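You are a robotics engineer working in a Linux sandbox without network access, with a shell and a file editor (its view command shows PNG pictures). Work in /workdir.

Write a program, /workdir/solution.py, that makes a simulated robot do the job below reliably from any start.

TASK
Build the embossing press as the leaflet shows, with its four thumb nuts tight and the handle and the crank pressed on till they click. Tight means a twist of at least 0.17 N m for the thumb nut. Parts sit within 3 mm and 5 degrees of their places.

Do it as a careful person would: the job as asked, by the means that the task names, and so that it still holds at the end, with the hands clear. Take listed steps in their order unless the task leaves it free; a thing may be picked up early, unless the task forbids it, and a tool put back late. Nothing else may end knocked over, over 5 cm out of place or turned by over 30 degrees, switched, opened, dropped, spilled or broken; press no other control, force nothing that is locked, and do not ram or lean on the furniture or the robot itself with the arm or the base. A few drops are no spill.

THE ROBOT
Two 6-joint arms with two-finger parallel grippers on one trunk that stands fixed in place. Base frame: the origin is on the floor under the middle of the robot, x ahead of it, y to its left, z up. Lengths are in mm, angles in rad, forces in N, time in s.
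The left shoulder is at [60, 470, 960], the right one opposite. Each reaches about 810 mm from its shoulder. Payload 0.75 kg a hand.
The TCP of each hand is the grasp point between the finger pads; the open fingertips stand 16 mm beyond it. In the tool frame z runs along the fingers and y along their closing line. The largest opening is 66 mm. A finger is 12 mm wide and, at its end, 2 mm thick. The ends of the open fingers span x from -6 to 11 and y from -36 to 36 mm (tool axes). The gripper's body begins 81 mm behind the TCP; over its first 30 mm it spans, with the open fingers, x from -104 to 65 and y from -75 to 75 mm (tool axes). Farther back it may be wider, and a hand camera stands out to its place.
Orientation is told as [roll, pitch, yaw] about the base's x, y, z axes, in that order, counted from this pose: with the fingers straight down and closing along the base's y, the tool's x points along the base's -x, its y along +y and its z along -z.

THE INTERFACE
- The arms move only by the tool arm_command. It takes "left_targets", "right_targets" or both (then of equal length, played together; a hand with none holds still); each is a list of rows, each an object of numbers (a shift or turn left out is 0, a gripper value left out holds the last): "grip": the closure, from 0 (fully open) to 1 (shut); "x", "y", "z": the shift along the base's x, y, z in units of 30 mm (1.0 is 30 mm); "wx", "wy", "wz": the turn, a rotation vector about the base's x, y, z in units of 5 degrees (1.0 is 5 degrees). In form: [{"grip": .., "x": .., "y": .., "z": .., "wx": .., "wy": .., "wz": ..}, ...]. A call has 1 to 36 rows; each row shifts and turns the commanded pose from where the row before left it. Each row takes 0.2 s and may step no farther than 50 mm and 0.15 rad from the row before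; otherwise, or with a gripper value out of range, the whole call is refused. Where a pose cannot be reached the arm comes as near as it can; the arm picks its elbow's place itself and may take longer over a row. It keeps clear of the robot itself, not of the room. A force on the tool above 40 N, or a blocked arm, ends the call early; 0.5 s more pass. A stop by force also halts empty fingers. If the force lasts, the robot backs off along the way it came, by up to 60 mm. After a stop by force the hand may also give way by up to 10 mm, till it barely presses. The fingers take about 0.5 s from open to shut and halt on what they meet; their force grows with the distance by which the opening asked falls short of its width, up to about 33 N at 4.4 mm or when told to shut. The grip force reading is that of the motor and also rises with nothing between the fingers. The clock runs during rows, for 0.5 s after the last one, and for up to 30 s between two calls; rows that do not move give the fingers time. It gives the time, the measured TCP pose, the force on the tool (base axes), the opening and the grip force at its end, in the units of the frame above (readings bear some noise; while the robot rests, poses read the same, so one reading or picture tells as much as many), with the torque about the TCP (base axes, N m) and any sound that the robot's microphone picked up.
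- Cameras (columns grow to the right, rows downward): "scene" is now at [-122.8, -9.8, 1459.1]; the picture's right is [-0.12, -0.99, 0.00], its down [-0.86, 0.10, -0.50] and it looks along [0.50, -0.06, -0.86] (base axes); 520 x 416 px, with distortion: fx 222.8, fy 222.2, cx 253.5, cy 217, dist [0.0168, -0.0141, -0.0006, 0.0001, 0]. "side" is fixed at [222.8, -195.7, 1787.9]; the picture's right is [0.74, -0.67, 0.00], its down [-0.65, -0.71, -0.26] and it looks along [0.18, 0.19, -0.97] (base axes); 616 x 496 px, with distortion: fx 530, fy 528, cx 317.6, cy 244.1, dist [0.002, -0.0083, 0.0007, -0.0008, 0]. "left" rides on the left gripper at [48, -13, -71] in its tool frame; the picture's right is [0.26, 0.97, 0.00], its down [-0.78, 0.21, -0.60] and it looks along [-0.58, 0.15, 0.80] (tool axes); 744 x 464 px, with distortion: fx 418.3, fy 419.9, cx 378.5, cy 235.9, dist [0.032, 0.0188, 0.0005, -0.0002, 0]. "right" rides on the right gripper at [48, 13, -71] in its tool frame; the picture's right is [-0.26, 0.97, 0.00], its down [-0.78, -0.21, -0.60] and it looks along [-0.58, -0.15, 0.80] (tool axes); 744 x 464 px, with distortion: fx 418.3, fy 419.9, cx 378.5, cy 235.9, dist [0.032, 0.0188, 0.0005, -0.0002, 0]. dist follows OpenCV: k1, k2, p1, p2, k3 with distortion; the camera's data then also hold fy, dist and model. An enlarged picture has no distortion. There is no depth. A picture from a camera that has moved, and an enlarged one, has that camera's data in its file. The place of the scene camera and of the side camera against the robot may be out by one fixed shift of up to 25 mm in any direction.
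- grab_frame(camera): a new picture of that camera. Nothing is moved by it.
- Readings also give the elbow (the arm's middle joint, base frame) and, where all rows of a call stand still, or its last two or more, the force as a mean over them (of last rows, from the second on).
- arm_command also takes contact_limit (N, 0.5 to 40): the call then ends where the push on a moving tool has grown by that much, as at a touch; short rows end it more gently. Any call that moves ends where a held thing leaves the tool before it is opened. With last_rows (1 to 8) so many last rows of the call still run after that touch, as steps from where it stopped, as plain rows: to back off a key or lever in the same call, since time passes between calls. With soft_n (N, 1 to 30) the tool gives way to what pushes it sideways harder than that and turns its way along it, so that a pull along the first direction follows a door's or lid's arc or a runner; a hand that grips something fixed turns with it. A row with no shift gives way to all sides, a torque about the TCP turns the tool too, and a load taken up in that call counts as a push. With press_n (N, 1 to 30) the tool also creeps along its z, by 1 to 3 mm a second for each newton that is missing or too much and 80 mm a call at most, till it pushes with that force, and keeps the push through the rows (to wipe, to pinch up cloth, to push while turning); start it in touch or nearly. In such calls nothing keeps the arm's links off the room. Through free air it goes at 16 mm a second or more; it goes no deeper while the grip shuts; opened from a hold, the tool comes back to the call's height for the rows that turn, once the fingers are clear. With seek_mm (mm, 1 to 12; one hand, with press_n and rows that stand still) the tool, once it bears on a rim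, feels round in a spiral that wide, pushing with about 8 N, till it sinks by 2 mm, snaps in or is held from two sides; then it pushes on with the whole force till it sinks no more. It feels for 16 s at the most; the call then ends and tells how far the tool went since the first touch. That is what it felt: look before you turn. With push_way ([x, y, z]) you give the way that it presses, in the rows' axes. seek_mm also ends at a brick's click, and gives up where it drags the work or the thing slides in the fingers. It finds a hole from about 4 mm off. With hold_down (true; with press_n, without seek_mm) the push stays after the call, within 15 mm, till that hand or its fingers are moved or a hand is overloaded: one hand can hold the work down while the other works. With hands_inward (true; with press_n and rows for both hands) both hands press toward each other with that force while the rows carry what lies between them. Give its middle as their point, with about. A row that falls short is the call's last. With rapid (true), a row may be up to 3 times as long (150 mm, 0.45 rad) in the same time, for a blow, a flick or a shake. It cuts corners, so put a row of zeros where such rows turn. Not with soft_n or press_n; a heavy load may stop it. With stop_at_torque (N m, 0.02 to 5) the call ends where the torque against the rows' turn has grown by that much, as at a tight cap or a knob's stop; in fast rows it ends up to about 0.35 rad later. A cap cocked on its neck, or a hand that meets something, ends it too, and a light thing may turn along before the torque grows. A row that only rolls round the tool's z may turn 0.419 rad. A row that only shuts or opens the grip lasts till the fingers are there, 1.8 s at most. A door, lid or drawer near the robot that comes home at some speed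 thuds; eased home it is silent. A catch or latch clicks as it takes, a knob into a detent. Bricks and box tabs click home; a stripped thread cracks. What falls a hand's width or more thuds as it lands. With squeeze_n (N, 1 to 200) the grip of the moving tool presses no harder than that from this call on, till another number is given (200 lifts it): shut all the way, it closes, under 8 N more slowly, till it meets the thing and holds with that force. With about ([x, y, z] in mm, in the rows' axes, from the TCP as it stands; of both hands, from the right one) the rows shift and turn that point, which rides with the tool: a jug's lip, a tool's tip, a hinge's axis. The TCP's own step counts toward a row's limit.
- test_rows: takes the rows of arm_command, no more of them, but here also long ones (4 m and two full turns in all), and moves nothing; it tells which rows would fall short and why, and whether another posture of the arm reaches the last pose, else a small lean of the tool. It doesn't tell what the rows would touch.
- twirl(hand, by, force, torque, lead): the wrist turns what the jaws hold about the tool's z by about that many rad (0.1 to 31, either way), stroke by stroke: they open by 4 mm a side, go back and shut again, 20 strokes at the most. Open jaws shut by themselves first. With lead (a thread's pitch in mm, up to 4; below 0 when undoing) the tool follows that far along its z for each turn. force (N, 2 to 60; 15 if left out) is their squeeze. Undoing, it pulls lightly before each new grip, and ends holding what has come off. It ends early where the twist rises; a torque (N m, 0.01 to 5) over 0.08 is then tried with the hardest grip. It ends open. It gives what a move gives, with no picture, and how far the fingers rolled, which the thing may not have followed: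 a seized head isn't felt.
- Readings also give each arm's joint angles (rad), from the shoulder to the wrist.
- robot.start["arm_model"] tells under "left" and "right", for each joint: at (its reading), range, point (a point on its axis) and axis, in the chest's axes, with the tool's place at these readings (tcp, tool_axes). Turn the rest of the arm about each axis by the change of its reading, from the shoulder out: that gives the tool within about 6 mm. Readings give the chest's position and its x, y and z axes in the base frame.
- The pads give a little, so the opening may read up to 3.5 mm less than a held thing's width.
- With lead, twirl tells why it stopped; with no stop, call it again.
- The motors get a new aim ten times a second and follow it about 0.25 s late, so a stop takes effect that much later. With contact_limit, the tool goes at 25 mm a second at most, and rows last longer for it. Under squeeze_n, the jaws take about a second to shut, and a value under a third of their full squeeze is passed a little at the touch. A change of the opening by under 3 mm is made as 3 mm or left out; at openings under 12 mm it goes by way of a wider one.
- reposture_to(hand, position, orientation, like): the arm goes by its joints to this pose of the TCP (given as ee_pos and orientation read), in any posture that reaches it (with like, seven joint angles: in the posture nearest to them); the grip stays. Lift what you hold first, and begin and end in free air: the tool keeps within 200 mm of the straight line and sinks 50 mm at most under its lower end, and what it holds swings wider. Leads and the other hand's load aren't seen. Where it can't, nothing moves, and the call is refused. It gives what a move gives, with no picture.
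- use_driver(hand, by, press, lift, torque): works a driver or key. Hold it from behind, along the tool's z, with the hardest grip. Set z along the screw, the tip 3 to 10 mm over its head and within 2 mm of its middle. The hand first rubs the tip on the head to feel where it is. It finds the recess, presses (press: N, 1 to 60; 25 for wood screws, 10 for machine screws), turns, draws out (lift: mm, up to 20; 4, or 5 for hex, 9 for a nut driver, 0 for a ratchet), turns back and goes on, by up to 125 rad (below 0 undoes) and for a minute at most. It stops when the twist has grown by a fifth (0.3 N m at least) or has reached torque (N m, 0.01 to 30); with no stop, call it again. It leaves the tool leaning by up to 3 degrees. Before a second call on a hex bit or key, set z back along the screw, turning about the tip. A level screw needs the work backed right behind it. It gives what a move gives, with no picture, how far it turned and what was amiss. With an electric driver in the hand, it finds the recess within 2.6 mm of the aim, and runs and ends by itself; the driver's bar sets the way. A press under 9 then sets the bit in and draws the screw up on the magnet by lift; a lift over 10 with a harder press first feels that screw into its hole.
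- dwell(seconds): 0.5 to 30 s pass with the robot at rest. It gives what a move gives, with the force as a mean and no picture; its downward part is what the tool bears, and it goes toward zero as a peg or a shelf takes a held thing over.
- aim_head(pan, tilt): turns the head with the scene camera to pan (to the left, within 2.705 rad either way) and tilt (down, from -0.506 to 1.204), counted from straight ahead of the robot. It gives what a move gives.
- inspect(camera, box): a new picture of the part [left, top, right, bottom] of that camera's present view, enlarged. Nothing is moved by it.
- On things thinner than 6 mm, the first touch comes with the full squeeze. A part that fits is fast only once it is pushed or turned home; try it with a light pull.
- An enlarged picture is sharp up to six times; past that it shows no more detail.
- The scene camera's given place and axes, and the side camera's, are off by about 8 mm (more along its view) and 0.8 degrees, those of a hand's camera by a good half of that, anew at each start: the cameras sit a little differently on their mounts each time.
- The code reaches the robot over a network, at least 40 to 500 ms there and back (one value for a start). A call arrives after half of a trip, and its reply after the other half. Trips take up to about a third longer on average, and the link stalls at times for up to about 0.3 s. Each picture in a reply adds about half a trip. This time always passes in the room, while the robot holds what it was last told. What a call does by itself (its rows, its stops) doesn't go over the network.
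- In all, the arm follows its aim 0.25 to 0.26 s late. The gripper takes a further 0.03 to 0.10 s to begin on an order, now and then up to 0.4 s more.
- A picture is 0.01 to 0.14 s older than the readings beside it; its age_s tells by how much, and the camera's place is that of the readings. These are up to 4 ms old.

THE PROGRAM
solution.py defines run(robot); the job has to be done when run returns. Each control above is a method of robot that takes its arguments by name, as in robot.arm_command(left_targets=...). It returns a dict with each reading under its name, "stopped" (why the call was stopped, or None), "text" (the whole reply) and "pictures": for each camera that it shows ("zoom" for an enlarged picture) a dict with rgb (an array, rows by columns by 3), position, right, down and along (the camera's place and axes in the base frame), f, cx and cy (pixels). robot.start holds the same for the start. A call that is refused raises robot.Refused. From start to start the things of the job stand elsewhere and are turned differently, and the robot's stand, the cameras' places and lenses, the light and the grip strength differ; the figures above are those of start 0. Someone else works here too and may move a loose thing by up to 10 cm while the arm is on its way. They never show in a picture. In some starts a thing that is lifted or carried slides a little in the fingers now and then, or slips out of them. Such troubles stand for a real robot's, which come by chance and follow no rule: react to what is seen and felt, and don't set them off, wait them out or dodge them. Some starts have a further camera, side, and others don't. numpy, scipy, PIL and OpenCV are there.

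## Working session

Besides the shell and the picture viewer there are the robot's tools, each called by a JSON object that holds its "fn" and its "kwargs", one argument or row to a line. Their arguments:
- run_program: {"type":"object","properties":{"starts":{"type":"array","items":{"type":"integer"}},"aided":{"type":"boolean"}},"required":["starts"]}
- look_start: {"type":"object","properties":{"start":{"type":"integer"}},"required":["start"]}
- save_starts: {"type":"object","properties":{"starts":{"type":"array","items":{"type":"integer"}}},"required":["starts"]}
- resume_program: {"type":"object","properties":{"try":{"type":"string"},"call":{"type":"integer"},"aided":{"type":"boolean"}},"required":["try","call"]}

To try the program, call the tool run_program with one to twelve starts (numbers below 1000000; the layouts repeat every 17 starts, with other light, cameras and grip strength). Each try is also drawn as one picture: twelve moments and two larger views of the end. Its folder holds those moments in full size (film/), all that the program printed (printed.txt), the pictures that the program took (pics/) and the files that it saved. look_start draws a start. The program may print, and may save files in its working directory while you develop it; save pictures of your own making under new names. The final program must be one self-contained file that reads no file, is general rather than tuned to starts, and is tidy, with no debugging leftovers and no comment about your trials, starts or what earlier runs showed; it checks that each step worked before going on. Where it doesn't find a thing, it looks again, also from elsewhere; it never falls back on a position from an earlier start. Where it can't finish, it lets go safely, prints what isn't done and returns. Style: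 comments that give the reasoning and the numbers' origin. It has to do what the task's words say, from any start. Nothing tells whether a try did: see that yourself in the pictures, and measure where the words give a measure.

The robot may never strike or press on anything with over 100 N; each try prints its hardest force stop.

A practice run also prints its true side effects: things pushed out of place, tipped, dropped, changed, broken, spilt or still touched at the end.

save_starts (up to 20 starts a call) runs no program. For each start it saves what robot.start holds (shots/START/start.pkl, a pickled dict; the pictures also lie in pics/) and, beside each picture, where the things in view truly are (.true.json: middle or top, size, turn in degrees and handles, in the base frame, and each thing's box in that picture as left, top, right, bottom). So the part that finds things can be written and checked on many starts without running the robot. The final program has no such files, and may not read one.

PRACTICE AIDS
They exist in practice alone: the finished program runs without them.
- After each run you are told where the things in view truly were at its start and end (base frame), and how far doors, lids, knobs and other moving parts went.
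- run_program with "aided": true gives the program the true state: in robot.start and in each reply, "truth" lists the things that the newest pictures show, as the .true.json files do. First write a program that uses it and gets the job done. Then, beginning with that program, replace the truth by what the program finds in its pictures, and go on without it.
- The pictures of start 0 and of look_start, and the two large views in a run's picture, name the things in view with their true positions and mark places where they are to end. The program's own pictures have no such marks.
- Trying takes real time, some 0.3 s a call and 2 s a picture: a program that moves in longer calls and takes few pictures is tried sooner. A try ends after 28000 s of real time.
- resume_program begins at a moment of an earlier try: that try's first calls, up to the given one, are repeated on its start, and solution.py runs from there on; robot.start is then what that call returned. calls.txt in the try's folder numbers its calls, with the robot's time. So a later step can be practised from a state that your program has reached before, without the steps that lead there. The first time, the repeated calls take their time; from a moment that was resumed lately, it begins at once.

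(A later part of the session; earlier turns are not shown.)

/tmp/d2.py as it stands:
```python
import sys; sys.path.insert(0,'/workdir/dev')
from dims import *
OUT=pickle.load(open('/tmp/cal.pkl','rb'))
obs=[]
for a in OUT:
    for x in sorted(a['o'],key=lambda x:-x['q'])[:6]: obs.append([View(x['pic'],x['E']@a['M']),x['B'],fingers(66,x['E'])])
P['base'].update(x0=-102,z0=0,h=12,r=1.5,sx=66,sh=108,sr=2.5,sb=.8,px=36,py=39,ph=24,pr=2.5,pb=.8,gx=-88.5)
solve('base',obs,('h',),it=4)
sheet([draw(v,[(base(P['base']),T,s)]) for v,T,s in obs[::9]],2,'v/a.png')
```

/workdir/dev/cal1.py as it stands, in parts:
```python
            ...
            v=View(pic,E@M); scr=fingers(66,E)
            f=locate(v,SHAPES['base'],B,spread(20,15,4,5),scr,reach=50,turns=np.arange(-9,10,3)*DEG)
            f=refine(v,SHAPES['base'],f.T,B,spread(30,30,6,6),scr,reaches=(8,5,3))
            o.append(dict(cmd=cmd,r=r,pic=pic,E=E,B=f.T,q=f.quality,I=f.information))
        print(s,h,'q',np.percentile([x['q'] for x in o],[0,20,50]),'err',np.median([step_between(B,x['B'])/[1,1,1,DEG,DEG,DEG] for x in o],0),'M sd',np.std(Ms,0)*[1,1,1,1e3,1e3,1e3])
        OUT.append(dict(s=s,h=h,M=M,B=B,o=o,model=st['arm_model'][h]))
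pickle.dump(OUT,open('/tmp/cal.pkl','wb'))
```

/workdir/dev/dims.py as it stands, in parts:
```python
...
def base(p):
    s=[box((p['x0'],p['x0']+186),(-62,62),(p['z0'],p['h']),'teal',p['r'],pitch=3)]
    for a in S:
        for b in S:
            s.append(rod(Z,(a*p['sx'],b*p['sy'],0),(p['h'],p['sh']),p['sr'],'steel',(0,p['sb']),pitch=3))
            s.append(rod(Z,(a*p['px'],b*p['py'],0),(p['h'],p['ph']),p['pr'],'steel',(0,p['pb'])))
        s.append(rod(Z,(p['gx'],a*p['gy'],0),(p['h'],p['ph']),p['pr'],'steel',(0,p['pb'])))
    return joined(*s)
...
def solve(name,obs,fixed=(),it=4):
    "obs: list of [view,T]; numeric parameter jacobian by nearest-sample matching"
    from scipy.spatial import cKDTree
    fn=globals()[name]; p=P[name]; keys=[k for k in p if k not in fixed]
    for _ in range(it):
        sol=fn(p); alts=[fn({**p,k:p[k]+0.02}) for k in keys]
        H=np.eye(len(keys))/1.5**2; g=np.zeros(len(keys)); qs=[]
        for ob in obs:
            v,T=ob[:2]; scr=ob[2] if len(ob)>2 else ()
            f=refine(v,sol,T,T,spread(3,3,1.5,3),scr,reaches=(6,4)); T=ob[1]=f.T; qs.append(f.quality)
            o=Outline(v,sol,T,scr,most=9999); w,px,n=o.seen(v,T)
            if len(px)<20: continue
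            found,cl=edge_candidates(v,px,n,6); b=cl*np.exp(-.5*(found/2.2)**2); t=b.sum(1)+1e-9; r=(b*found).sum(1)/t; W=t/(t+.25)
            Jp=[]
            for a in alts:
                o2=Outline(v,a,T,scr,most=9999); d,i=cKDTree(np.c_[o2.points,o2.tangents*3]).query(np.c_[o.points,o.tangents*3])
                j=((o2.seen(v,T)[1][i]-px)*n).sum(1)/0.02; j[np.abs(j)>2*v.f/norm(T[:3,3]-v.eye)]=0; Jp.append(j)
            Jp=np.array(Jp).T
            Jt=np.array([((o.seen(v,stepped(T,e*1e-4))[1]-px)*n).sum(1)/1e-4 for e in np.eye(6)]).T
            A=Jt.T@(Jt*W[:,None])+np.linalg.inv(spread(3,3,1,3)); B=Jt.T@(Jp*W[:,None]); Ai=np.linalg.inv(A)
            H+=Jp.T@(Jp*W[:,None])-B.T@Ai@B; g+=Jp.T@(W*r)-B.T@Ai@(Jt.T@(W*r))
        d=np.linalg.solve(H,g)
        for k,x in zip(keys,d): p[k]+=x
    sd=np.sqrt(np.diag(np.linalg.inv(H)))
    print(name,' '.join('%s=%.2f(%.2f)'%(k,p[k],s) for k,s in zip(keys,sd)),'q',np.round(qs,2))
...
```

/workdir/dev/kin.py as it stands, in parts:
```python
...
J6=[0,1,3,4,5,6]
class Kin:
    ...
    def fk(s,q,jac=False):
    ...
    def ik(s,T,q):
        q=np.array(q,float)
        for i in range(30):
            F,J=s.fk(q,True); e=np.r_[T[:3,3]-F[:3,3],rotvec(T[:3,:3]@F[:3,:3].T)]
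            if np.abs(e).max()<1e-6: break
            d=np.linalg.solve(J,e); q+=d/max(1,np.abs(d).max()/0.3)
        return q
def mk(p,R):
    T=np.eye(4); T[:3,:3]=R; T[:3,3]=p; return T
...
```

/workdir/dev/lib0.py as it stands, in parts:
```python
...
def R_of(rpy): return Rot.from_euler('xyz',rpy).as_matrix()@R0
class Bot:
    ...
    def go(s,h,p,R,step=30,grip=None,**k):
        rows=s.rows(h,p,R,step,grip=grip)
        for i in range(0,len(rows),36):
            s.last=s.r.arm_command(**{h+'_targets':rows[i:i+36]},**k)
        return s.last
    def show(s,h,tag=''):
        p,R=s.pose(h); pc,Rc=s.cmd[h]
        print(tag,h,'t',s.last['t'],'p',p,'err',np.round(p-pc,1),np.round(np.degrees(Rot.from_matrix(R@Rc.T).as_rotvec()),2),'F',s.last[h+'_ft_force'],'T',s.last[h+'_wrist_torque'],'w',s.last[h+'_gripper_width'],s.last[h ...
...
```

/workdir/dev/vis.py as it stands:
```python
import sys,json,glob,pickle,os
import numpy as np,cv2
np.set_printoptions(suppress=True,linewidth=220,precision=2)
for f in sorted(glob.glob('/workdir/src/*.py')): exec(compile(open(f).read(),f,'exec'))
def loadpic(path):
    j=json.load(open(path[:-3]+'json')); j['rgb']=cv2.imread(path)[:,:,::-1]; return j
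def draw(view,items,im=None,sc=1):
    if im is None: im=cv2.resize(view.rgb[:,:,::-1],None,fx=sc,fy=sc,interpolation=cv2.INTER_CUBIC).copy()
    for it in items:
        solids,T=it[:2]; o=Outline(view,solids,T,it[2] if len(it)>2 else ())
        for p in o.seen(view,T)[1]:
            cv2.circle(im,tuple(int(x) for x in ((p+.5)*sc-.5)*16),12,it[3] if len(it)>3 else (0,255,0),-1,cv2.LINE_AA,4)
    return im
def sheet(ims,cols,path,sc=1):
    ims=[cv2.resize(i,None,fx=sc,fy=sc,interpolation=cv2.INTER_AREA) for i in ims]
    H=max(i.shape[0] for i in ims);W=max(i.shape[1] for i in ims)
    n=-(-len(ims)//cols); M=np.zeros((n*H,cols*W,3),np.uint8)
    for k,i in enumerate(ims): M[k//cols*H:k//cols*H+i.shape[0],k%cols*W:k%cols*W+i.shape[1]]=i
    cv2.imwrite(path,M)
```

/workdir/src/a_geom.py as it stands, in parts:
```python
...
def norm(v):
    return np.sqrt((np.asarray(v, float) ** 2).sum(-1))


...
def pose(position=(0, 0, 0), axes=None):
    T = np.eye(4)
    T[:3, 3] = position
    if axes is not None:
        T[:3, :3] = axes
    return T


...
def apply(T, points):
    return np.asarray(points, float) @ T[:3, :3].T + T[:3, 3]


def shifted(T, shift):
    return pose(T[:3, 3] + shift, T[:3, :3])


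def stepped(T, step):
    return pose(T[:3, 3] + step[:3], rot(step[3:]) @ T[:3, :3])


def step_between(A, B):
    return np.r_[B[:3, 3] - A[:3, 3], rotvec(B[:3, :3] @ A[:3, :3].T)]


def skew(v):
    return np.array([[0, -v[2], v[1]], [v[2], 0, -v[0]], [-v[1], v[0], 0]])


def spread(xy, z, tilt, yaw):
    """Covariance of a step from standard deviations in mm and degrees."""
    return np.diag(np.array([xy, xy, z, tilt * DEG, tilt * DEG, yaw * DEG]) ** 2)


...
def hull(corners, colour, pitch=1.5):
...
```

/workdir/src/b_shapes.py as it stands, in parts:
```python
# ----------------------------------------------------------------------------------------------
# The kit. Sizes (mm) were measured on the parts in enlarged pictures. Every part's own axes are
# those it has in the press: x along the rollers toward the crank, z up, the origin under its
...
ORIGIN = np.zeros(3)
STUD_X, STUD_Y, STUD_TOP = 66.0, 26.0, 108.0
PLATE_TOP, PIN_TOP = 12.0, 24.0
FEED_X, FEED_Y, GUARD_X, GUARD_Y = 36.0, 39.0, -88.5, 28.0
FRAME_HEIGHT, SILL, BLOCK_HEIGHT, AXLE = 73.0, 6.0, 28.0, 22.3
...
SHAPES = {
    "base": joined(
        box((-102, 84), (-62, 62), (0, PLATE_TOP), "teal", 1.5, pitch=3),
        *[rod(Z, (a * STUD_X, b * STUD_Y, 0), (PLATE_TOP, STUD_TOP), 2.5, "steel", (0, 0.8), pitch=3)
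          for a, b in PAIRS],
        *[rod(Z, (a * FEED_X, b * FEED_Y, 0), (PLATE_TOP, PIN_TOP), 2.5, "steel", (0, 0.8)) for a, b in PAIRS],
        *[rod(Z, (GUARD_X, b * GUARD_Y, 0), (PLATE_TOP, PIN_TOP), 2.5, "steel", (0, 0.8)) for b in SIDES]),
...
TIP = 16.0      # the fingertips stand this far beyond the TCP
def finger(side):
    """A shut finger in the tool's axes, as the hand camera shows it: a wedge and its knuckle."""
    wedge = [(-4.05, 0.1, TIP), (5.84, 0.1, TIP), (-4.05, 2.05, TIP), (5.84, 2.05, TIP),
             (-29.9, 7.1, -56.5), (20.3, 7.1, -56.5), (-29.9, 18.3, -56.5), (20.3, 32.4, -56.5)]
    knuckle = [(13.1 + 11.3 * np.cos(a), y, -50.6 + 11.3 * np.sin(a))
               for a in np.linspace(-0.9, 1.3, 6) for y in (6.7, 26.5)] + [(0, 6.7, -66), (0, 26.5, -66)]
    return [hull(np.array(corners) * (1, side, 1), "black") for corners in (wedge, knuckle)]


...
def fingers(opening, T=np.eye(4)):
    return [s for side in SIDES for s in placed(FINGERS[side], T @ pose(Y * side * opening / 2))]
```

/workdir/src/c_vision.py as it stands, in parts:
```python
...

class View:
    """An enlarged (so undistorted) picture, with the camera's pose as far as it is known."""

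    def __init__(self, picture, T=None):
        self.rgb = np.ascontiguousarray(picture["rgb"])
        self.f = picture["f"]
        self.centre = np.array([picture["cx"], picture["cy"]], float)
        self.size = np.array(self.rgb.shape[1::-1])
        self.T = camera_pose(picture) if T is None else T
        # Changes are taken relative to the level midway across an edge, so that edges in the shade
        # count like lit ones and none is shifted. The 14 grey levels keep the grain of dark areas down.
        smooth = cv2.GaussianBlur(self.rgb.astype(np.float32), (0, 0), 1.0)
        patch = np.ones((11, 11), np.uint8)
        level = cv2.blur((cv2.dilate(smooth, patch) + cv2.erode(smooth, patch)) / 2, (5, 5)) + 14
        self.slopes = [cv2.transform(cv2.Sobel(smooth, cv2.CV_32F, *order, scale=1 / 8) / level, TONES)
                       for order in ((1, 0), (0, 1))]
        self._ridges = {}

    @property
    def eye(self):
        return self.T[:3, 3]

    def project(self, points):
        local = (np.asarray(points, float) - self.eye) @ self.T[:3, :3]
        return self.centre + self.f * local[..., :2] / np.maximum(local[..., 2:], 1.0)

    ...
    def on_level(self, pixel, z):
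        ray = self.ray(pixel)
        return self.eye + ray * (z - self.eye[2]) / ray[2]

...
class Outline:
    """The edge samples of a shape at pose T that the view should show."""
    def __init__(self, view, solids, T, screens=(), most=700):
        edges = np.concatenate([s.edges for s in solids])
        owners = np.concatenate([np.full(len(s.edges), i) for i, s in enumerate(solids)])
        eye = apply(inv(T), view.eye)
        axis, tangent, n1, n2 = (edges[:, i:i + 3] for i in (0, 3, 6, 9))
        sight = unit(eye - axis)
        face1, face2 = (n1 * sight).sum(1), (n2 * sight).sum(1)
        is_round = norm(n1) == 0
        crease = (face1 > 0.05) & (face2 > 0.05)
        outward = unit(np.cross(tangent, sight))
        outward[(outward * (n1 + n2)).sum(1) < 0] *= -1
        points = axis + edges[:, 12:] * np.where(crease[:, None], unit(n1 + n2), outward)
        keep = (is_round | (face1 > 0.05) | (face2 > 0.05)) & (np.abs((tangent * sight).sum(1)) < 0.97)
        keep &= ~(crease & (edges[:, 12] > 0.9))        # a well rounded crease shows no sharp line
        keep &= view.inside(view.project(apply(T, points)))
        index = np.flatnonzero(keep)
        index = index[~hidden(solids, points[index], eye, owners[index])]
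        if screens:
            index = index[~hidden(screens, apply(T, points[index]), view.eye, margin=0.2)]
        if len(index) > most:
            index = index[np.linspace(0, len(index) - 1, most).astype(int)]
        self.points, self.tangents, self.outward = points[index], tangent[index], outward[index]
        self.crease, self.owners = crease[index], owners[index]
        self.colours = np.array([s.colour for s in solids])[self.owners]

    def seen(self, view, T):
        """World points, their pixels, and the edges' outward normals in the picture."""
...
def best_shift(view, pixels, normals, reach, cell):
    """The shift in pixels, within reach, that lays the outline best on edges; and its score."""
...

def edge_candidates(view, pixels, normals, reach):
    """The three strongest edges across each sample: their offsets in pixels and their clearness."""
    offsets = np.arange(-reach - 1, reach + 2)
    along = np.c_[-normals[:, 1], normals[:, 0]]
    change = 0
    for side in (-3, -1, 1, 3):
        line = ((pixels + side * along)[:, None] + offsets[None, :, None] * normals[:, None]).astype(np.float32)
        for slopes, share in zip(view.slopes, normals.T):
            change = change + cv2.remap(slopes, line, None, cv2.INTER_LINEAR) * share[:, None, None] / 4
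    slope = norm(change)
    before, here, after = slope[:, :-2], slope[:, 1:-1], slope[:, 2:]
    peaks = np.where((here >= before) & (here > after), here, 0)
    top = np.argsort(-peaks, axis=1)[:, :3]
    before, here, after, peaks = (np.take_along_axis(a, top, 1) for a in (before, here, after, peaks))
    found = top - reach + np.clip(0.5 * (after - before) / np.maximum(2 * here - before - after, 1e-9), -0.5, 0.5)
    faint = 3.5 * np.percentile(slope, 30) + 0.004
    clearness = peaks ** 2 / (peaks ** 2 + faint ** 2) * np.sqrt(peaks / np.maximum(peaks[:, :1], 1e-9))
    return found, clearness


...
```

View /workdir/v/a.png

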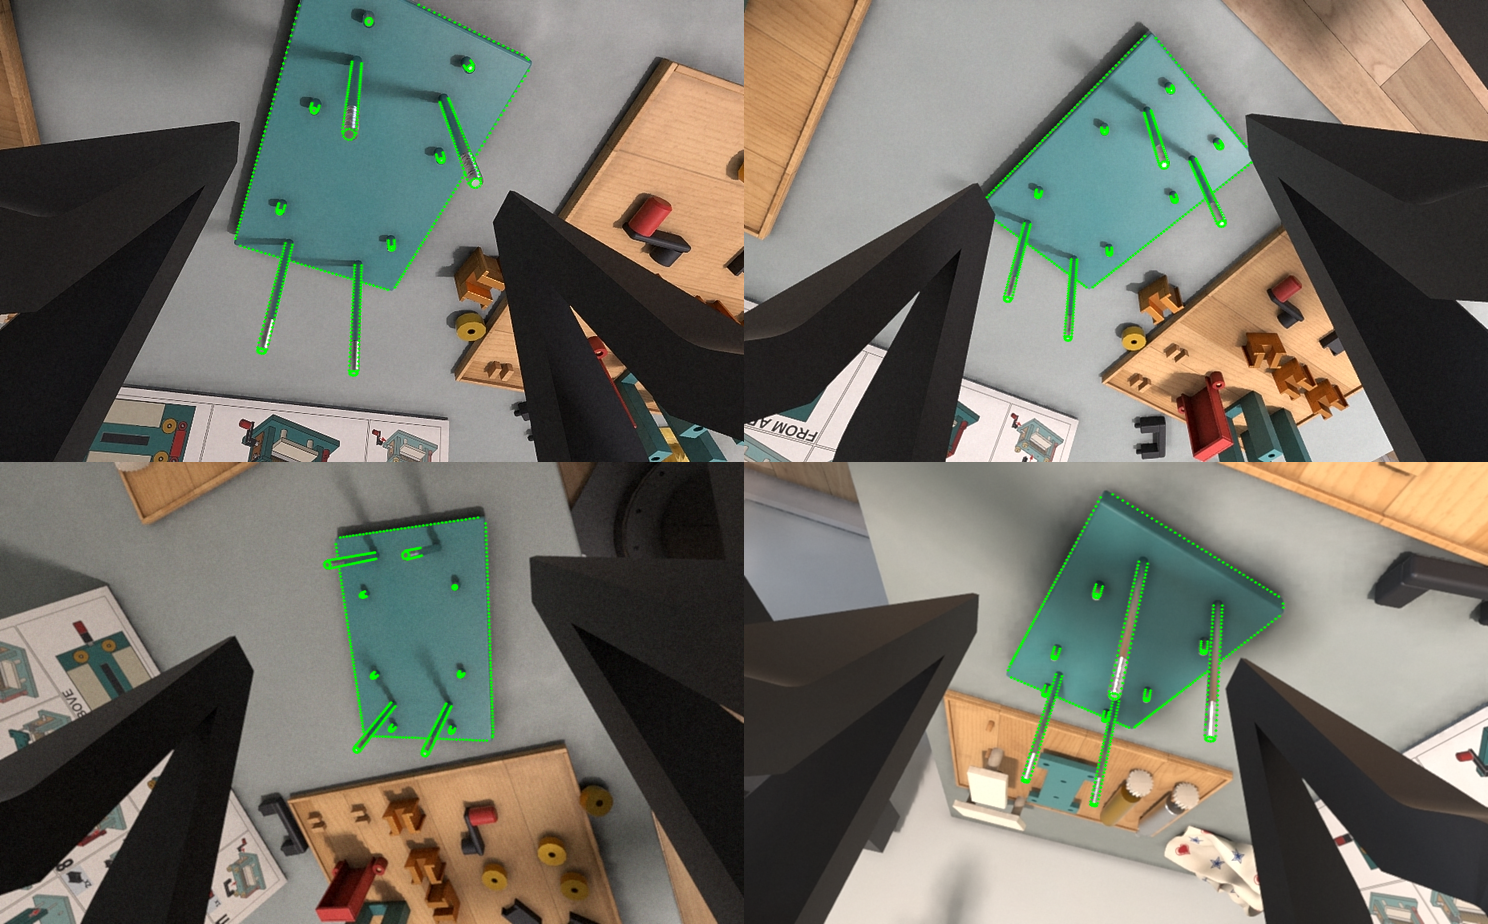

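```bash
cd /workdir; python3 - <<'E'
s=open('src/c_vision.py').read()
a=s.index("def edge_candidates(")
s=s[:a]+'''def edge_candidates(view, pixels, normals, reach, expected):
    """The strongest edges across each sample: their offsets in pixels and their clearness (0 to 1)."""
    offsets = np.arange(-reach - 1, reach + 2)
    along = np.c_[-normals[:, 1], normals[:, 0]]
    change = 0
    for side in (-3, -1, 1, 3):
        line = ((pixels + side * along)[:, None] + offsets[None, :, None] * normals[:, None]).astype(np.float32)
        for slopes, share in zip(view.slopes, normals.T):
            change = change + cv2.remap(slopes, line, None, cv2.INTER_LINEAR) * share[:, None, None] / 4
    plain = norm(change)
    fitting = np.maximum((change * expected[:, None]).sum(2), 0)
    slope = 0.7 * plain + 2.5 * fitting
    before, here, after = slope[:, :-2], slope[:, 1:-1], slope[:, 2:]
    peaks = np.where((here >= before) & (here > after), here, 0)
    top = np.argsort(-peaks, axis=1)[:, :4]
    before, here, after, peaks, strength = (np.take_along_axis(a, top, 1)
                                            for a in (before, here, after, peaks, plain[:, 1:-1]))
    found = top - reach + np.clip(0.5 * (after - before) / np.maximum(2 * here - before - after, 1e-9), -0.5, 0.5)
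    clearness = strength ** 2 / (strength ** 2 + view.faint ** 2) * (peaks / np.maximum(peaks[:, :1], 1e-9)) ** 0.7
    return found, clearness


def pixel_jacobian(view, world, normals, origin):
    """How far each sample moves across its edge, in pixels, for a step of the shape."""
    local = (world - view.eye) @ view.T[:3, :3]
    gradient = np.c_[normals, -(normals * local[:, :2]).sum(1) / local[:, 2]] * view.f / local[:, 2:]
    gradient = gradient @ view.T[:3, :3].T
    return np.c_[gradient, np.cross(world - origin, gradient)]


class Fit:
    """A fitted pose, the information that the picture gave on it, and how well edges were found."""

    def __init__(self, T, information=None, hits=(), owners=()):
        self.T = T
        self.information = np.zeros((6, 6)) if information is None else information
        self.hits, self.owners = np.asarray(hits), np.asarray(owners)
        self.quality = float(np.sum(hits) / max(len(hits), 25))


def refine(view, solids, T, prior, cov, screens=(), doubt=None):
    """Robust Gauss-Newton from T, held toward the prior pose with its covariance.

    Each sample weighs the edges near it by how far the doubt about the pose lets it stray. The
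    doubt shrinks from round to round, so the clear edges decide first and the crowded ones later.
    """
    stiffness = np.linalg.inv(cov)
    doubt = cov if doubt is None else doubt
    for rounds in (4, 4, 4):
        outline = Outline(view, solids, T, screens)
        count = len(outline.points)
        if count < 12:
            return Fit(T)
        world, start, normals = outline.seen(view, T)
        J = pixel_jacobian(view, world, normals, T[:3, 3])
        reach = int(np.clip(2 * np.sqrt(((J @ doubt) * J).sum(1).max()) + 3, 5, 36))
        found, clearness = edge_candidates(view, start, normals, reach, outline.expected)
        # Neighbouring samples share their errors, so all of them together count as 40 at most.
        trust = min(1.0, 40 / count)
        for _ in range(rounds):
            world = apply(T, outline.points)
            J = pixel_jacobian(view, world, normals, T[:3, 3])
            slack = 0.8 + 0.1 * view.f / norm(world - view.eye)[:, None]     # the shapes are good to 0.1 mm
            width2 = np.minimum(((J @ doubt) * J).sum(1), reach ** 2 / 2)[:, None] + slack ** 2
            miss = found - ((view.project(world) - start) * normals).sum(1)[:, None]
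            belief = clearness ** 2 * np.exp(-0.5 * miss ** 2 / width2)
            total = belief.sum(1) + 1e-9
            residual = (belief * miss).sum(1) / total
            scatter = (belief * miss ** 2).sum(1) / total
            weight = trust * total / (total + 0.15) / (0.3 * slack[:, 0] ** 2 + 0.1 * width2[:, 0] + 0.5 * scatter)
            information = J.T @ (J * weight[:, None])
            after = np.linalg.inv(information + stiffness)
            T = stepped(T, after @ (J.T @ (weight * residual) + stiffness @ step_between(T, prior)))
            doubt = 0.5 * (doubt + after)
    hits = (np.minimum(1.6 * clearness, 1) * np.exp(-0.25 * (miss / slack) ** 2)).max(1)
    return Fit(T, information, hits, outline.owners)


def locate(view, solids, prior, cov, screens=(), reach=4.0, turns=(0,), leans=(0,), keep=2):
    """Fit a shape that may be up to reach mm off its prior pose, and turned or leaning by any of those."""
    centre = np.mean([s.middle for s in solids], axis=0)
    middle = apply(prior, centre)
    scale = view.f / ((middle - view.eye) @ view.T[:3, 2])
    cell = int(np.clip(round(max(reach * scale / 14, 0.6 * scale)), 2, 8))
    # The likeliest shift in space for a given shift in the picture, and the doubt left after it.
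    A = np.array([view.project(middle + way) - view.project(middle) for way in np.eye(3)]).T
    gain = cov[:3, :3] @ A.T @ np.linalg.inv(A @ cov[:3, :3] @ A.T + np.eye(2))
    pinned = A @ np.c_[np.eye(3), -skew(middle - prior[:3, 3])] / (cell + 0.5 * scale)
    doubt = np.linalg.inv(np.linalg.inv(cov) + pinned.T @ pinned + np.linalg.inv(spread(1e3, 1e3, 4, 4)))
    guesses = []
    for vector in itertools.product(leans, leans, turns):
        T = stepped(prior @ pose(centre), np.r_[0, 0, 0, vector]) @ pose(-centre)
        outline = Outline(view, solids, T, screens, most=300)
        if len(outline.points) >= 12:
            shift, score = best_shift(view, *outline.seen(view, T)[1:], reach * scale, cell)
            guesses.append((score, shifted(T, gain @ shift)))
    guesses.sort(key=lambda guess: -guess[0])
    fits = [refine(view, solids, T, prior, cov, screens, doubt) for _, T in guesses[:keep]]
    return max(fits, key=lambda fit: fit.quality, default=Fit(prior))
'''
s=s.replace('''        self.crease, self.owners = crease[index], owners[index]
        self.colours = np.array([s.colour for s in solids])[self.owners]
''','''        self.owners = owners[index]
        self.expected = np.array([LEAVING[s.colour] for s in solids])[self.owners] * ~crease[index, None]
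''')
s=s.replace('''

class View:''','''# The way in which those three change where a part of each colour ends.
LEAVING = {"teal": (0, 1, 0), "red": (0, -1, 0), "black": (0.7, 0, 0), "white": (-0.7, 0, 0), "steel": (0, 0, 0),
           "bronze": (0, 0, -0.6), "yellow": (0, 0, -0.8), "brass": (0, 0, -0.8)}


class View:''',1)
s=s.replace("        self._ridges = {}\n","        self.faint = 1.3 * np.median(norm(self.slopes[0][::3, ::3])) + 0.003      # above the picture's grain\n        self._ridges = {}\n")
open('src/c_vision.py','w').write(s)
s=open('dev/dims.py').read()
s=s.replace("scr,reaches=(6,4))","scr,doubt=spread(.7,.7,.5,.5))").replace("edge_candidates(v,px,n,6); b=cl*","edge_candidates(v,px,n,6,o.expected); b=cl**2*")
open('dev/dims.py','w').write(s)
s=open('dev/cal1.py').read()
s=s.replace("turns=np.arange(-9,10,3)*DEG)","turns=np.arange(-4,5,4)*DEG,leans=np.arange(-4,5,4)*DEG,keep=3)").replace("scr,reaches=(8,5,3))","scr,doubt=spread(1,1,1,1))")
open('dev/cal1.py','w').write(s)
E
sed -i 's/STUD_TOP = 66.0, 26.0, 108.0/STUD_TOP = 66.0, 26.0, 110.0/' src/b_shapes.py; sed -i 's/sh=108/sh=110/' /tmp/d2.py
time python3 dev/cal1.py; python3 /tmp/d2.py
```

```text
5 left q [0.79 0.82 0.83] err [-2.92 -5.06  4.27  0.14  0.02 -2.56] M sd [0.17 0.11 0.19 0.47 0.84 0.59]
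5 right q [0.81 0.84 0.85] err [ 8.63  8.76  7.    0.18 -2.84  2.34] M sd [0.13 0.12 0.13 0.76 0.63 0.66]
13 left q [0.75 0.8  0.82] err [-5.76 -4.26  5.42 -1.04  1.55  0.62] M sd [0.16 0.16 0.15 1.28 0.75 0.55]
13 right q [0.76 0.8  0.84] err [-13.39  19.08   3.77   3.77   2.08   0.92] M sd [0.17 0.15 0.14 0.82 1.38 0.7 ]
15 left q [0.78 0.81 0.83] err [-2.14 -5.87  4.95 -1.49  0.96  1.5 ] M sd [0.16 0.13 0.16 1.06 0.61 0.57]
15 right q [0.76 0.84 0.86] err [ 2.54 13.18  6.75  2.51 -0.84 -1.7 ] M sd [0.13 0.16 0.15 0.79 1.23 0.62]
base x0=-102.06(0.03) z0=-1.84(0.26) r=2.51(0.20) sx=66.27(0.03) sy=26.13(0.01) sh=105.59(0.15) sr=2.47(0.01) sb=0.79(0.02) px=36.12(0.03) py=39.24(0.02) ph=22.13(0.13) pr=2.13(0.02) pb=0.80(0.03) gx=-88.61(0.05) gy=28.16(0.03) q [0.88 0.88 0.88 0.87 0.87 0.85 0.91 0.91 0.9  0.87 0.88 0.88 0.88 0.85 0.86 0.86 0.85 0.84 0.87 0.9  0.89 0.88 0.85 0.89 0.84 0.87 0.87 0.83 0.84 0.86 0.9  0.9  0.9  0.9  0.9  0.9 ]
real	1m18.315s
user	1m16.348s
sys	0m1.697s
```

```bash
cd /workdir; sed -i 's/STUD_TOP = 66.0, 26.0, 110.0/STUD_TOP = 66.0, 26.0, 107.3/; s/PLATE_TOP, PIN_TOP = 12.0, 24.0/PLATE_TOP, PIN_TOP = 14.0, 24.0/; s/(0, PLATE_TOP), "teal", 1.5/(0, PLATE_TOP), "teal", 2.0/; s/(PLATE_TOP, PIN_TOP), 2.5/(PLATE_TOP, PIN_TOP), 2.3/; s/-88.5, 28.0/-88.2, 28.0/' src/b_shapes.py; python3 dev/cal1.py >/dev/null
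cat > dev/cal2.py <<'E'
import sys; sys.path.insert(0,'/workdir/dev')
from vis import *
import kin
from scipy.optimize import least_squares
OUT=pickle.load(open('/tmp/cal.pkl','rb'))
for a in OUT:
    K=kin.Kin(a['model']); h=a['h']; o=a['o']
    Q=np.array([K.ik(x['E'],np.array(x['r'][h+'_joint angles'])[kin.J6]) for x in o])
    dQ=np.sign(np.diff(np.r_[Q[:1],Q],axis=0))
    G=[]
    for q in Q:
        T,J=K.fk(q,True); c=-100*T[:3,2]; F=np.array([0,0,-1.]); G.append(J.T@np.r_[F,np.cross(c,F)])
    G=np.array(G)/[1,400,250,100,100,1]
    W=[np.linalg.cholesky(np.linalg.inv(np.linalg.inv(x['I'])+spread(.5,.5,.1,.1))).T for x in o]
    def errs(p):
        R=[]
        for q,x,g,d in zip(Q,o,G,dQ):
            T=K.fk(q+.01*(p[:6]+p[6:12]*g+p[12:18]*d+p[30:36]*np.tanh(g*20)))@stepped(np.eye(4),p[18:24]*[1,1,1,.01,.01,.01])
            R.append(step_between(stepped(a['B'],p[24:30]*[1,1,1,.01,.01,.01]),T@inv(x['E'])@x['B']))
        return np.array(R)
    print(a['s'],h)
    for name,sig in (('off',[4]*6+[0]*12+[0]*6+[.4,.4,0,0,0,.5]+[0]*6),('+tool,base',[4]*6+[0]*12+[3,3,5,1,1,1]+[5,5,5,1,1,.5]+[0]*6),('+grav',[4]*6+[0,3,3,3,3,0]+[0]*6+[3,3,5,1,1,1]+[5,5,5,1,1,.5]+[0]*6),('+lash',[4]*6+[0,3,3,3,3,0]+[1]*6+[3,3,5,1,1,1]+[5,5,5,1,1,.5]+[0,0,0,1,1,0])):
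        sig=np.array(sig,float); u=sig>0
        def full(x): p=np.zeros(36); p[u]=x; return p
        r=least_squares(lambda x:np.r_[np.concatenate([w@e for w,e in zip(W,errs(full(x)))]),x/sig[u]],np.zeros(u.sum()),loss='soft_l1',f_scale=2)
        p=full(r.x); e=errs(p)/[1,1,1,DEG,DEG,DEG]
        print('  ',name,'rms',1.48*np.median(np.abs(e),0),round(r.cost))
    print('    off',p[:6],'grav',p[7:11],'lash',p[12:18],p[33:35],'\n    tool',p[18:24],'base',p[24:30])
E
time python3 dev/cal2.py
```

```text
5 left
   off rms [0.78 0.51 0.47 0.35 0.5  0.11] 120
   +tool,base rms [0.44 0.16 0.24 0.11 0.1  0.06] 28
   +grav rms [0.44 0.25 0.24 0.11 0.11 0.05] 26
   +lash rms [0.45 0.2  0.25 0.1  0.1  0.05] 25
    off [0.02 0.39 0.3  0.2  0.45 4.33] grav [ 0.41 -0.67  0.52  0.38] lash [-0.01 -0.    0.01 -0.01  0.02  0.02] [-0.13  0.08] 
    tool [ 3.19 -0.   -0.4  -0.03 -0.75 -0.24] base [-2.1   0.37 -0.07  0.64  0.72  0.08]
5 right
   off rms [0.73 0.57 0.81 0.46 0.51 0.08] 132
   +tool,base rms [0.36 0.28 0.53 0.08 0.12 0.09] 26
   +grav rms [0.31 0.22 0.5  0.07 0.12 0.09] 25
   +lash rms [0.35 0.23 0.51 0.06 0.11 0.08] 23
    off [-1.77  0.34  1.22  4.96  2.61  1.79] grav [-0.02 -1.09 -0.39 -0.31] lash [ 0.02  0.01  0.01 -0.02  0.01  0.05] [0.01 0.06] 
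    tool [ 2.87 -0.05 -0.23  0.2  -0.87  0.11] base [-4.86  0.92  2.3   0.13  0.45 -0.2 ]
13 left
   off rms [0.56 0.53 0.91 0.23 0.33 0.07] 86
   +tool,base rms [0.36 0.35 0.5  0.11 0.12 0.08] 23
   +grav rms [0.34 0.31 0.47 0.12 0.12 0.08] 22
   +lash rms [0.36 0.22 0.48 0.11 0.12 0.08] 21
    off [ 0.82  0.01 -0.05 -2.68 -0.72 -0.07] grav [ 0.34  0.84  0.21 -0.17] lash [-0.    0.01  0.03 -0.01  0.05  0.01] [0.   0.02] 
    tool [ 2.49 -0.82 -0.24 -0.09 -0.54  0.  ] base [-3.8   1.77 -1.48  0.41  1.11  0.15]
13 right
   off rms [0.67 0.67 0.96 0.25 0.41 0.09] 135
   +tool,base rms [0.44 0.27 0.49 0.11 0.16 0.09] 40
   +grav rms [0.43 0.27 0.57 0.11 0.16 0.09] 39
   +lash rms [0.49 0.28 0.48 0.12 0.15 0.1 ] 37
    off [ 1.61  0.02 -0.49 -6.64  2.63  4.32] grav [ 0.36  0.68  0.36 -0.2 ] lash [-0.01 -0.01  0.02 -0.   -0.02 -0.01] [-0.05  0.06] 
    tool [ 2.87  0.12 -0.33 -0.03 -0.62  0.24] base [-5.74 -3.74  1.94  0.32  0.67 -0.1 ]
15 left
   off rms [0.4  0.37 1.12 0.21 0.68 0.11] 120
   +tool,base rms [0.23 0.33 0.37 0.14 0.13 0.07] 32
   +grav rms [0.24 0.4  0.31 0.15 0.13 0.08] 31
   +lash rms [0.22 0.39 0.27 0.14 0.13 0.07] 30
    off [ 1.07  0.12 -1.2  -1.94  1.28 -1.04] grav [0.28 0.95 0.23 0.02] lash [-0.01  0.   -0.01 -0.03 -0.   -0.07] [-0.04 -0.01] 
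    tool [ 2.64 -0.56  0.05  0.03 -0.85  0.06] base [-5.88 -1.22  1.47 -0.2   1.03  0.32]
15 right
   off rms [0.53 0.98 0.59 0.22 0.29 0.1 ] 98
   +tool,base rms [0.4  0.28 0.48 0.06 0.11 0.08] 28
   +grav rms [0.38 0.27 0.49 0.05 0.11 0.08] 28
   +lash rms [0.41 0.29 0.49 0.07 0.1  0.09] 26
    off [-0.32  0.34  0.12 -1.33  4.26 -2.95] grav [ 0.04 -0.41 -0.33 -0.01] lash [-0.    0.02  0.03 -0.04  0.01  0.02] [0.02 0.  ] 
    tool [ 2.87  0.22 -0.14 -0.02 -0.64 -0.17] base [-4.44 -3.07  2.52  0.17  0.18 -0.07]
real	1m12.444s
user	1m12.336s
sys	0m0.239s
```

```bash
cd /workdir
python3 - <<'E'
s=open('src/b_shapes.py').read()
a=s.index("    wedge = [");b=s.index("    return [hull(")
s=s[:a]+'''    wedge = [(-1.3, 0.1, TIP), (8.6, 0.1, TIP), (-1.3, 2.05, TIP), (8.6, 2.05, TIP),
             (-26.7, 7.1, -56.7), (23.5, 7.1, -56.4), (-26.7, 18.3, -56.7), (23.5, 32.4, -56.4)]
    knuckle = [(16.3 + 11.3 * np.cos(a), y, -50.5 + 11.3 * np.sin(a))
               for a in np.linspace(-0.9, 1.3, 6) for y in (6.7, 26.5)] + [(3, 6.7, -66), (3, 26.5, -66)]
'''+s[b:]
open('src/b_shapes.py','w').write(s)
E
cat dev/lib0.py dev/kin.py > solution.py; cat >> solution.py <<'E'
def run(robot):
    b=Bot(robot); L=[]
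    rng=np.random.default_rng(1)
    b.go('right',[300,-400,1080],R_of([0,0,0]))
    h='left'; K=Kin(robot.start['arm_model'][h])
    def rec(tag,pic=False):
        p=robot.inspect(camera=h,box=[150,0,600,280])['pictures']['zoom'] if pic else None
        L.append((tag,b.cmd[h],{k:v for k,v in b.last.items() if k!='pictures'},p))
    R=R_of([0,0,-0.9]); p=np.array([370,30,920.])
    b.last=robot.reposture_to(hand=h,position=p.tolist(),orientation=[0,0,-0.9]); b.cmd[h]=(p,R); b.show(h); rec('rep')
    b.go(h,p,R); b.show(h); rec('rep')
    q0=K.ik(mk(p,R),np.array(b.last[h+'_joint angles'])[J6]); d=np.zeros(6)
    def goq(q):
        T=K.fk(q); b.go(h,T[:3,3],T[:3,:3],step=45)
    for i in range(24):
        d[0]+=0.0006; goq(q0+d); rec('ramp0',True)
    for i in range(24):
        d[4]+=0.0012; goq(q0+d); rec('ramp4',True)
    for j in range(6):
        for i in range(25):
            d[j]+=np.exp(rng.uniform(np.log(.002),np.log(.05)))*np.sign(rng.normal(0,.03)-d[j]); goq(q0+d); rec('one%d'%j)
    for i in range(150):
        d+=np.exp(rng.uniform(np.log(.002),np.log(.04),6))*np.sign(rng.normal(0,.03,6)-d); goq(q0+d); rec('all')
        if i%3==0: goq(q0+d); rec('settle')
    pickle.dump((robot.start,L),open('log.pkl','wb'))
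E
```

```text
(no output)
```

{"fn": "run_program", "kwargs": {
  "starts": [5],
  "aided": true
}}

```text
start 5: the program ran to its end; ended at 340 s after 449 calls; force stops 0; side effects: none; picture: runs/012_start5/film.png
truly, at the start (base frame, mm): press base middle [394.0, -17.0, 795.0], turned -8.0 degrees; side frame middle [550.0, 349.0, 782.0], turned -91.0 degrees; side frame middle [549.0, 291.0, 782.0], turned -91.0 degrees; bronze bearing block middle [464.0, 352.0, 760.0], turned -91.0 degrees; bronze bearing block middle [462.0, 290.0, 760.0], turned -91.0 degrees; bronze bearing block middle [451.0, 225.0, 760.0], turned -146.0 degrees; bronze bearing block middle [465.0, 93.0, 754.0], turned -102.0 degrees; pressure pad middle [394.0, 343.0, 751.0], turned -162.0 degrees; pressure pad middle [397.0, 292.0, 751.0], turned -91.0 degrees; plain steel roller middle [579.0, -353.0, 762.0], turned -1.0 degrees; ribbed brass roller middle [523.0, -343.0, 762.0], turned -1.0 degrees; feed plate middle [350.0, -284.0, 766.0], turned -91.0 degrees; feed plate middle [308.0, -407.0, 764.0], turned 57.0 degrees; gear guard middle [547.0, 227.0, 784.0], turned -91.0 degrees; top bridge middle [443.0, -346.0, 759.0], turned -91.0 degrees; thumb nut middle [336.0, 355.0, 753.0], turned -91.0 degrees
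truly, at the end (base frame, mm): press base middle [394.0, -17.0, 795.0], turned -8.0 degrees; side frame middle [550.0, 349.0, 782.0], turned -91.0 degrees; side frame middle [549.0, 291.0, 782.0], turned -91.0 degrees; bronze bearing block middle [464.0, 352.0, 760.0], turned -91.0 degrees; bronze bearing block middle [462.0, 290.0, 760.0], turned -91.0 degrees; bronze bearing block middle [451.0, 225.0, 760.0], turned -146.0 degrees; bronze bearing block middle [465.0, 93.0, 754.0], turned -102.0 degrees; pressure pad middle [394.0, 343.0, 751.0], turned -162.0 degrees; pressure pad middle [397.0, 292.0, 751.0], turned -91.0 degrees; plain steel roller middle [579.0, -353.0, 762.0], turned -1.0 degrees; ribbed brass roller middle [523.0, -343.0, 762.0], turned -1.0 degrees; feed plate middle [350.0, -284.0, 766.0], turned -91.0 degrees; feed plate middle [308.0, -407.0, 764.0], turned 57.0 degrees; gear guard middle [547.0, 227.0, 784.0], turned -91.0 degrees; top bridge middle [443.0, -346.0, 759.0], turned -91.0 degrees; thumb nut middle [336.0, 355.0, 753.0], turned -91.0 degrees
 left t 5.0 p [366.1  33.6 911.7] err [-3.9  3.6 -8.3] [1.17 0.93 0.06] F [-5.3, 6.3, -0.7] T [0.09, 0.03, -0.02] w 65.9 0.0 None
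 left t 5.8 p [366.7  32.8 911.6] err [-3.3  2.8 -8.4] [1.03 0.82 0.06] F [-4.2, 5.4, -0.5] T [0.01, 0.07, 0.03] w 65.9 0.0 None
```

```bash
cd /workdir; cat > /tmp/a.py <<'E'
import sys; sys.path.insert(0,'/workdir/dev')
from vis import *
import kin
from lib0 import R_of
st,L=pickle.load(open('runs/012_start5/log.pkl','rb')); h='left'
K=kin.Kin(st['arm_model'][h])
Q=np.array([l[2]['left_joint angles'] for l in L])[:,kin.J6]
Qc=np.array([K.ik(kin.mk(*l[1]),q) for l,q in zip(L,Q)])*1000
Qm=np.array([K.ik(kin.mk(l[2]['left_ee_pos'],R_of(l[2]['left_orientation'])),q) for l,q in zip(L,Q)])*1000
tags=np.array([l[0] for l in L])
for tag,j in(('ramp0',0),('ramp4',4)):
    idx=np.flatnonzero(tags==tag); g=[np.float32(cv2.cvtColor(L[i][3]['rgb'],cv2.COLOR_RGB2GRAY)) for i in idx]
    p0=cv2.goodFeaturesToTrack(g[0][:180],30,.03,10); v0=View(L[idx[0]][3]); P=v0.on_level(np.median(p0[:,0],0),754); sc=norm(P-v0.eye)/v0.f
    tr=[np.median(cv2.calcOpticalFlowPyrLK(np.uint8(g[0]),np.uint8(x),p0,None)[0]-p0,0)[0] for x in g]
    print(tag,'seen',(norm(np.array(tr))*sc).round(1)); print('      read',np.array([norm(View(L[i][3]).project(P)-v0.project(P))*sc for i in idx]).round(1))
ims=[]
for j in range(6):
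    im=np.full((330,400,3),255,np.uint8); e=Qc[:,j]-Qm[:,j]; pre=Qc[1:,j]-Qm[:-1,j]; s=[12,4,6,12,12,12][j]
    for k in range(-40,41,5): cv2.line(im,(0,165-k*s),(400,165-k*s),(0,0,0) if k==0 else (220,220,220))
    cv2.line(im,(200,0),(200,330),(0,0,0))
    for a,b,t in zip(pre,e[1:],tags[1:]):
        if t in('all','one%d'%j,'settle'): cv2.circle(im,(int(200+a*3.3),int(165-b*s)),2,{'all':(255,0,0),'settle':(0,160,0)}.get(t,(0,0,255)),-1)
    cv2.putText(im,'q%d lag after vs before'%j,(3,14),0,.5,(0,0,0)); ims.append(im)
sheet(ims,3,'v/a.png')
tau=np.array([K.fk(q,True)[1].T@np.r_[np.array(l[2]['left_ft_force'])/1000,l[2]['left_wrist_torque']] for l,q in zip(L,Q)])
print(tau.std(0),[round(np.corrcoef(tau[:,j],(Qc-Qm)[:,j])[0,1],2) for j in range(6)])
E
python3 /tmp/a.py
```

```text
ramp0 seen [ 0.   1.5  1.3  0.   0.9  0.7  1.   0.9  2.8  2.8  2.7  3.3  3.6  3.6  3.3  3.8  4.5  5.4  4.6  7.   6.9  9.3  9.6 10.7]
      read [0.  0.  0.  0.  1.  0.9 0.9 0.9 3.  3.  3.5 3.5 3.5 3.5 3.5 3.9 4.3 4.7 4.7 5.5 5.5 7.2 7.2 8.1]
ramp4 seen [ 0.   2.   0.3  0.3  0.3  3.1  2.2  3.4  3.4  3.3  3.3  5.8  7.6  6.9  7.1  4.8  7.1  8.  10.8  9.4 10.8 10.6 10.8 10.8]
      read [ 0.   2.1  0.5  0.5  0.5  3.   3.   3.   3.   3.1  3.1  6.5  6.7  6.6  6.6  6.6  6.6  8.3 10.  10.  10.  10.  10.  10. ]
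[0.29 0.62 1.15 0.11 0.87 0.02] [np.float64(-0.15), np.float64(-0.13), np.float64(-0.44), np.float64(-0.16), np.float64(-0.15), np.float64(-0.06)]
```

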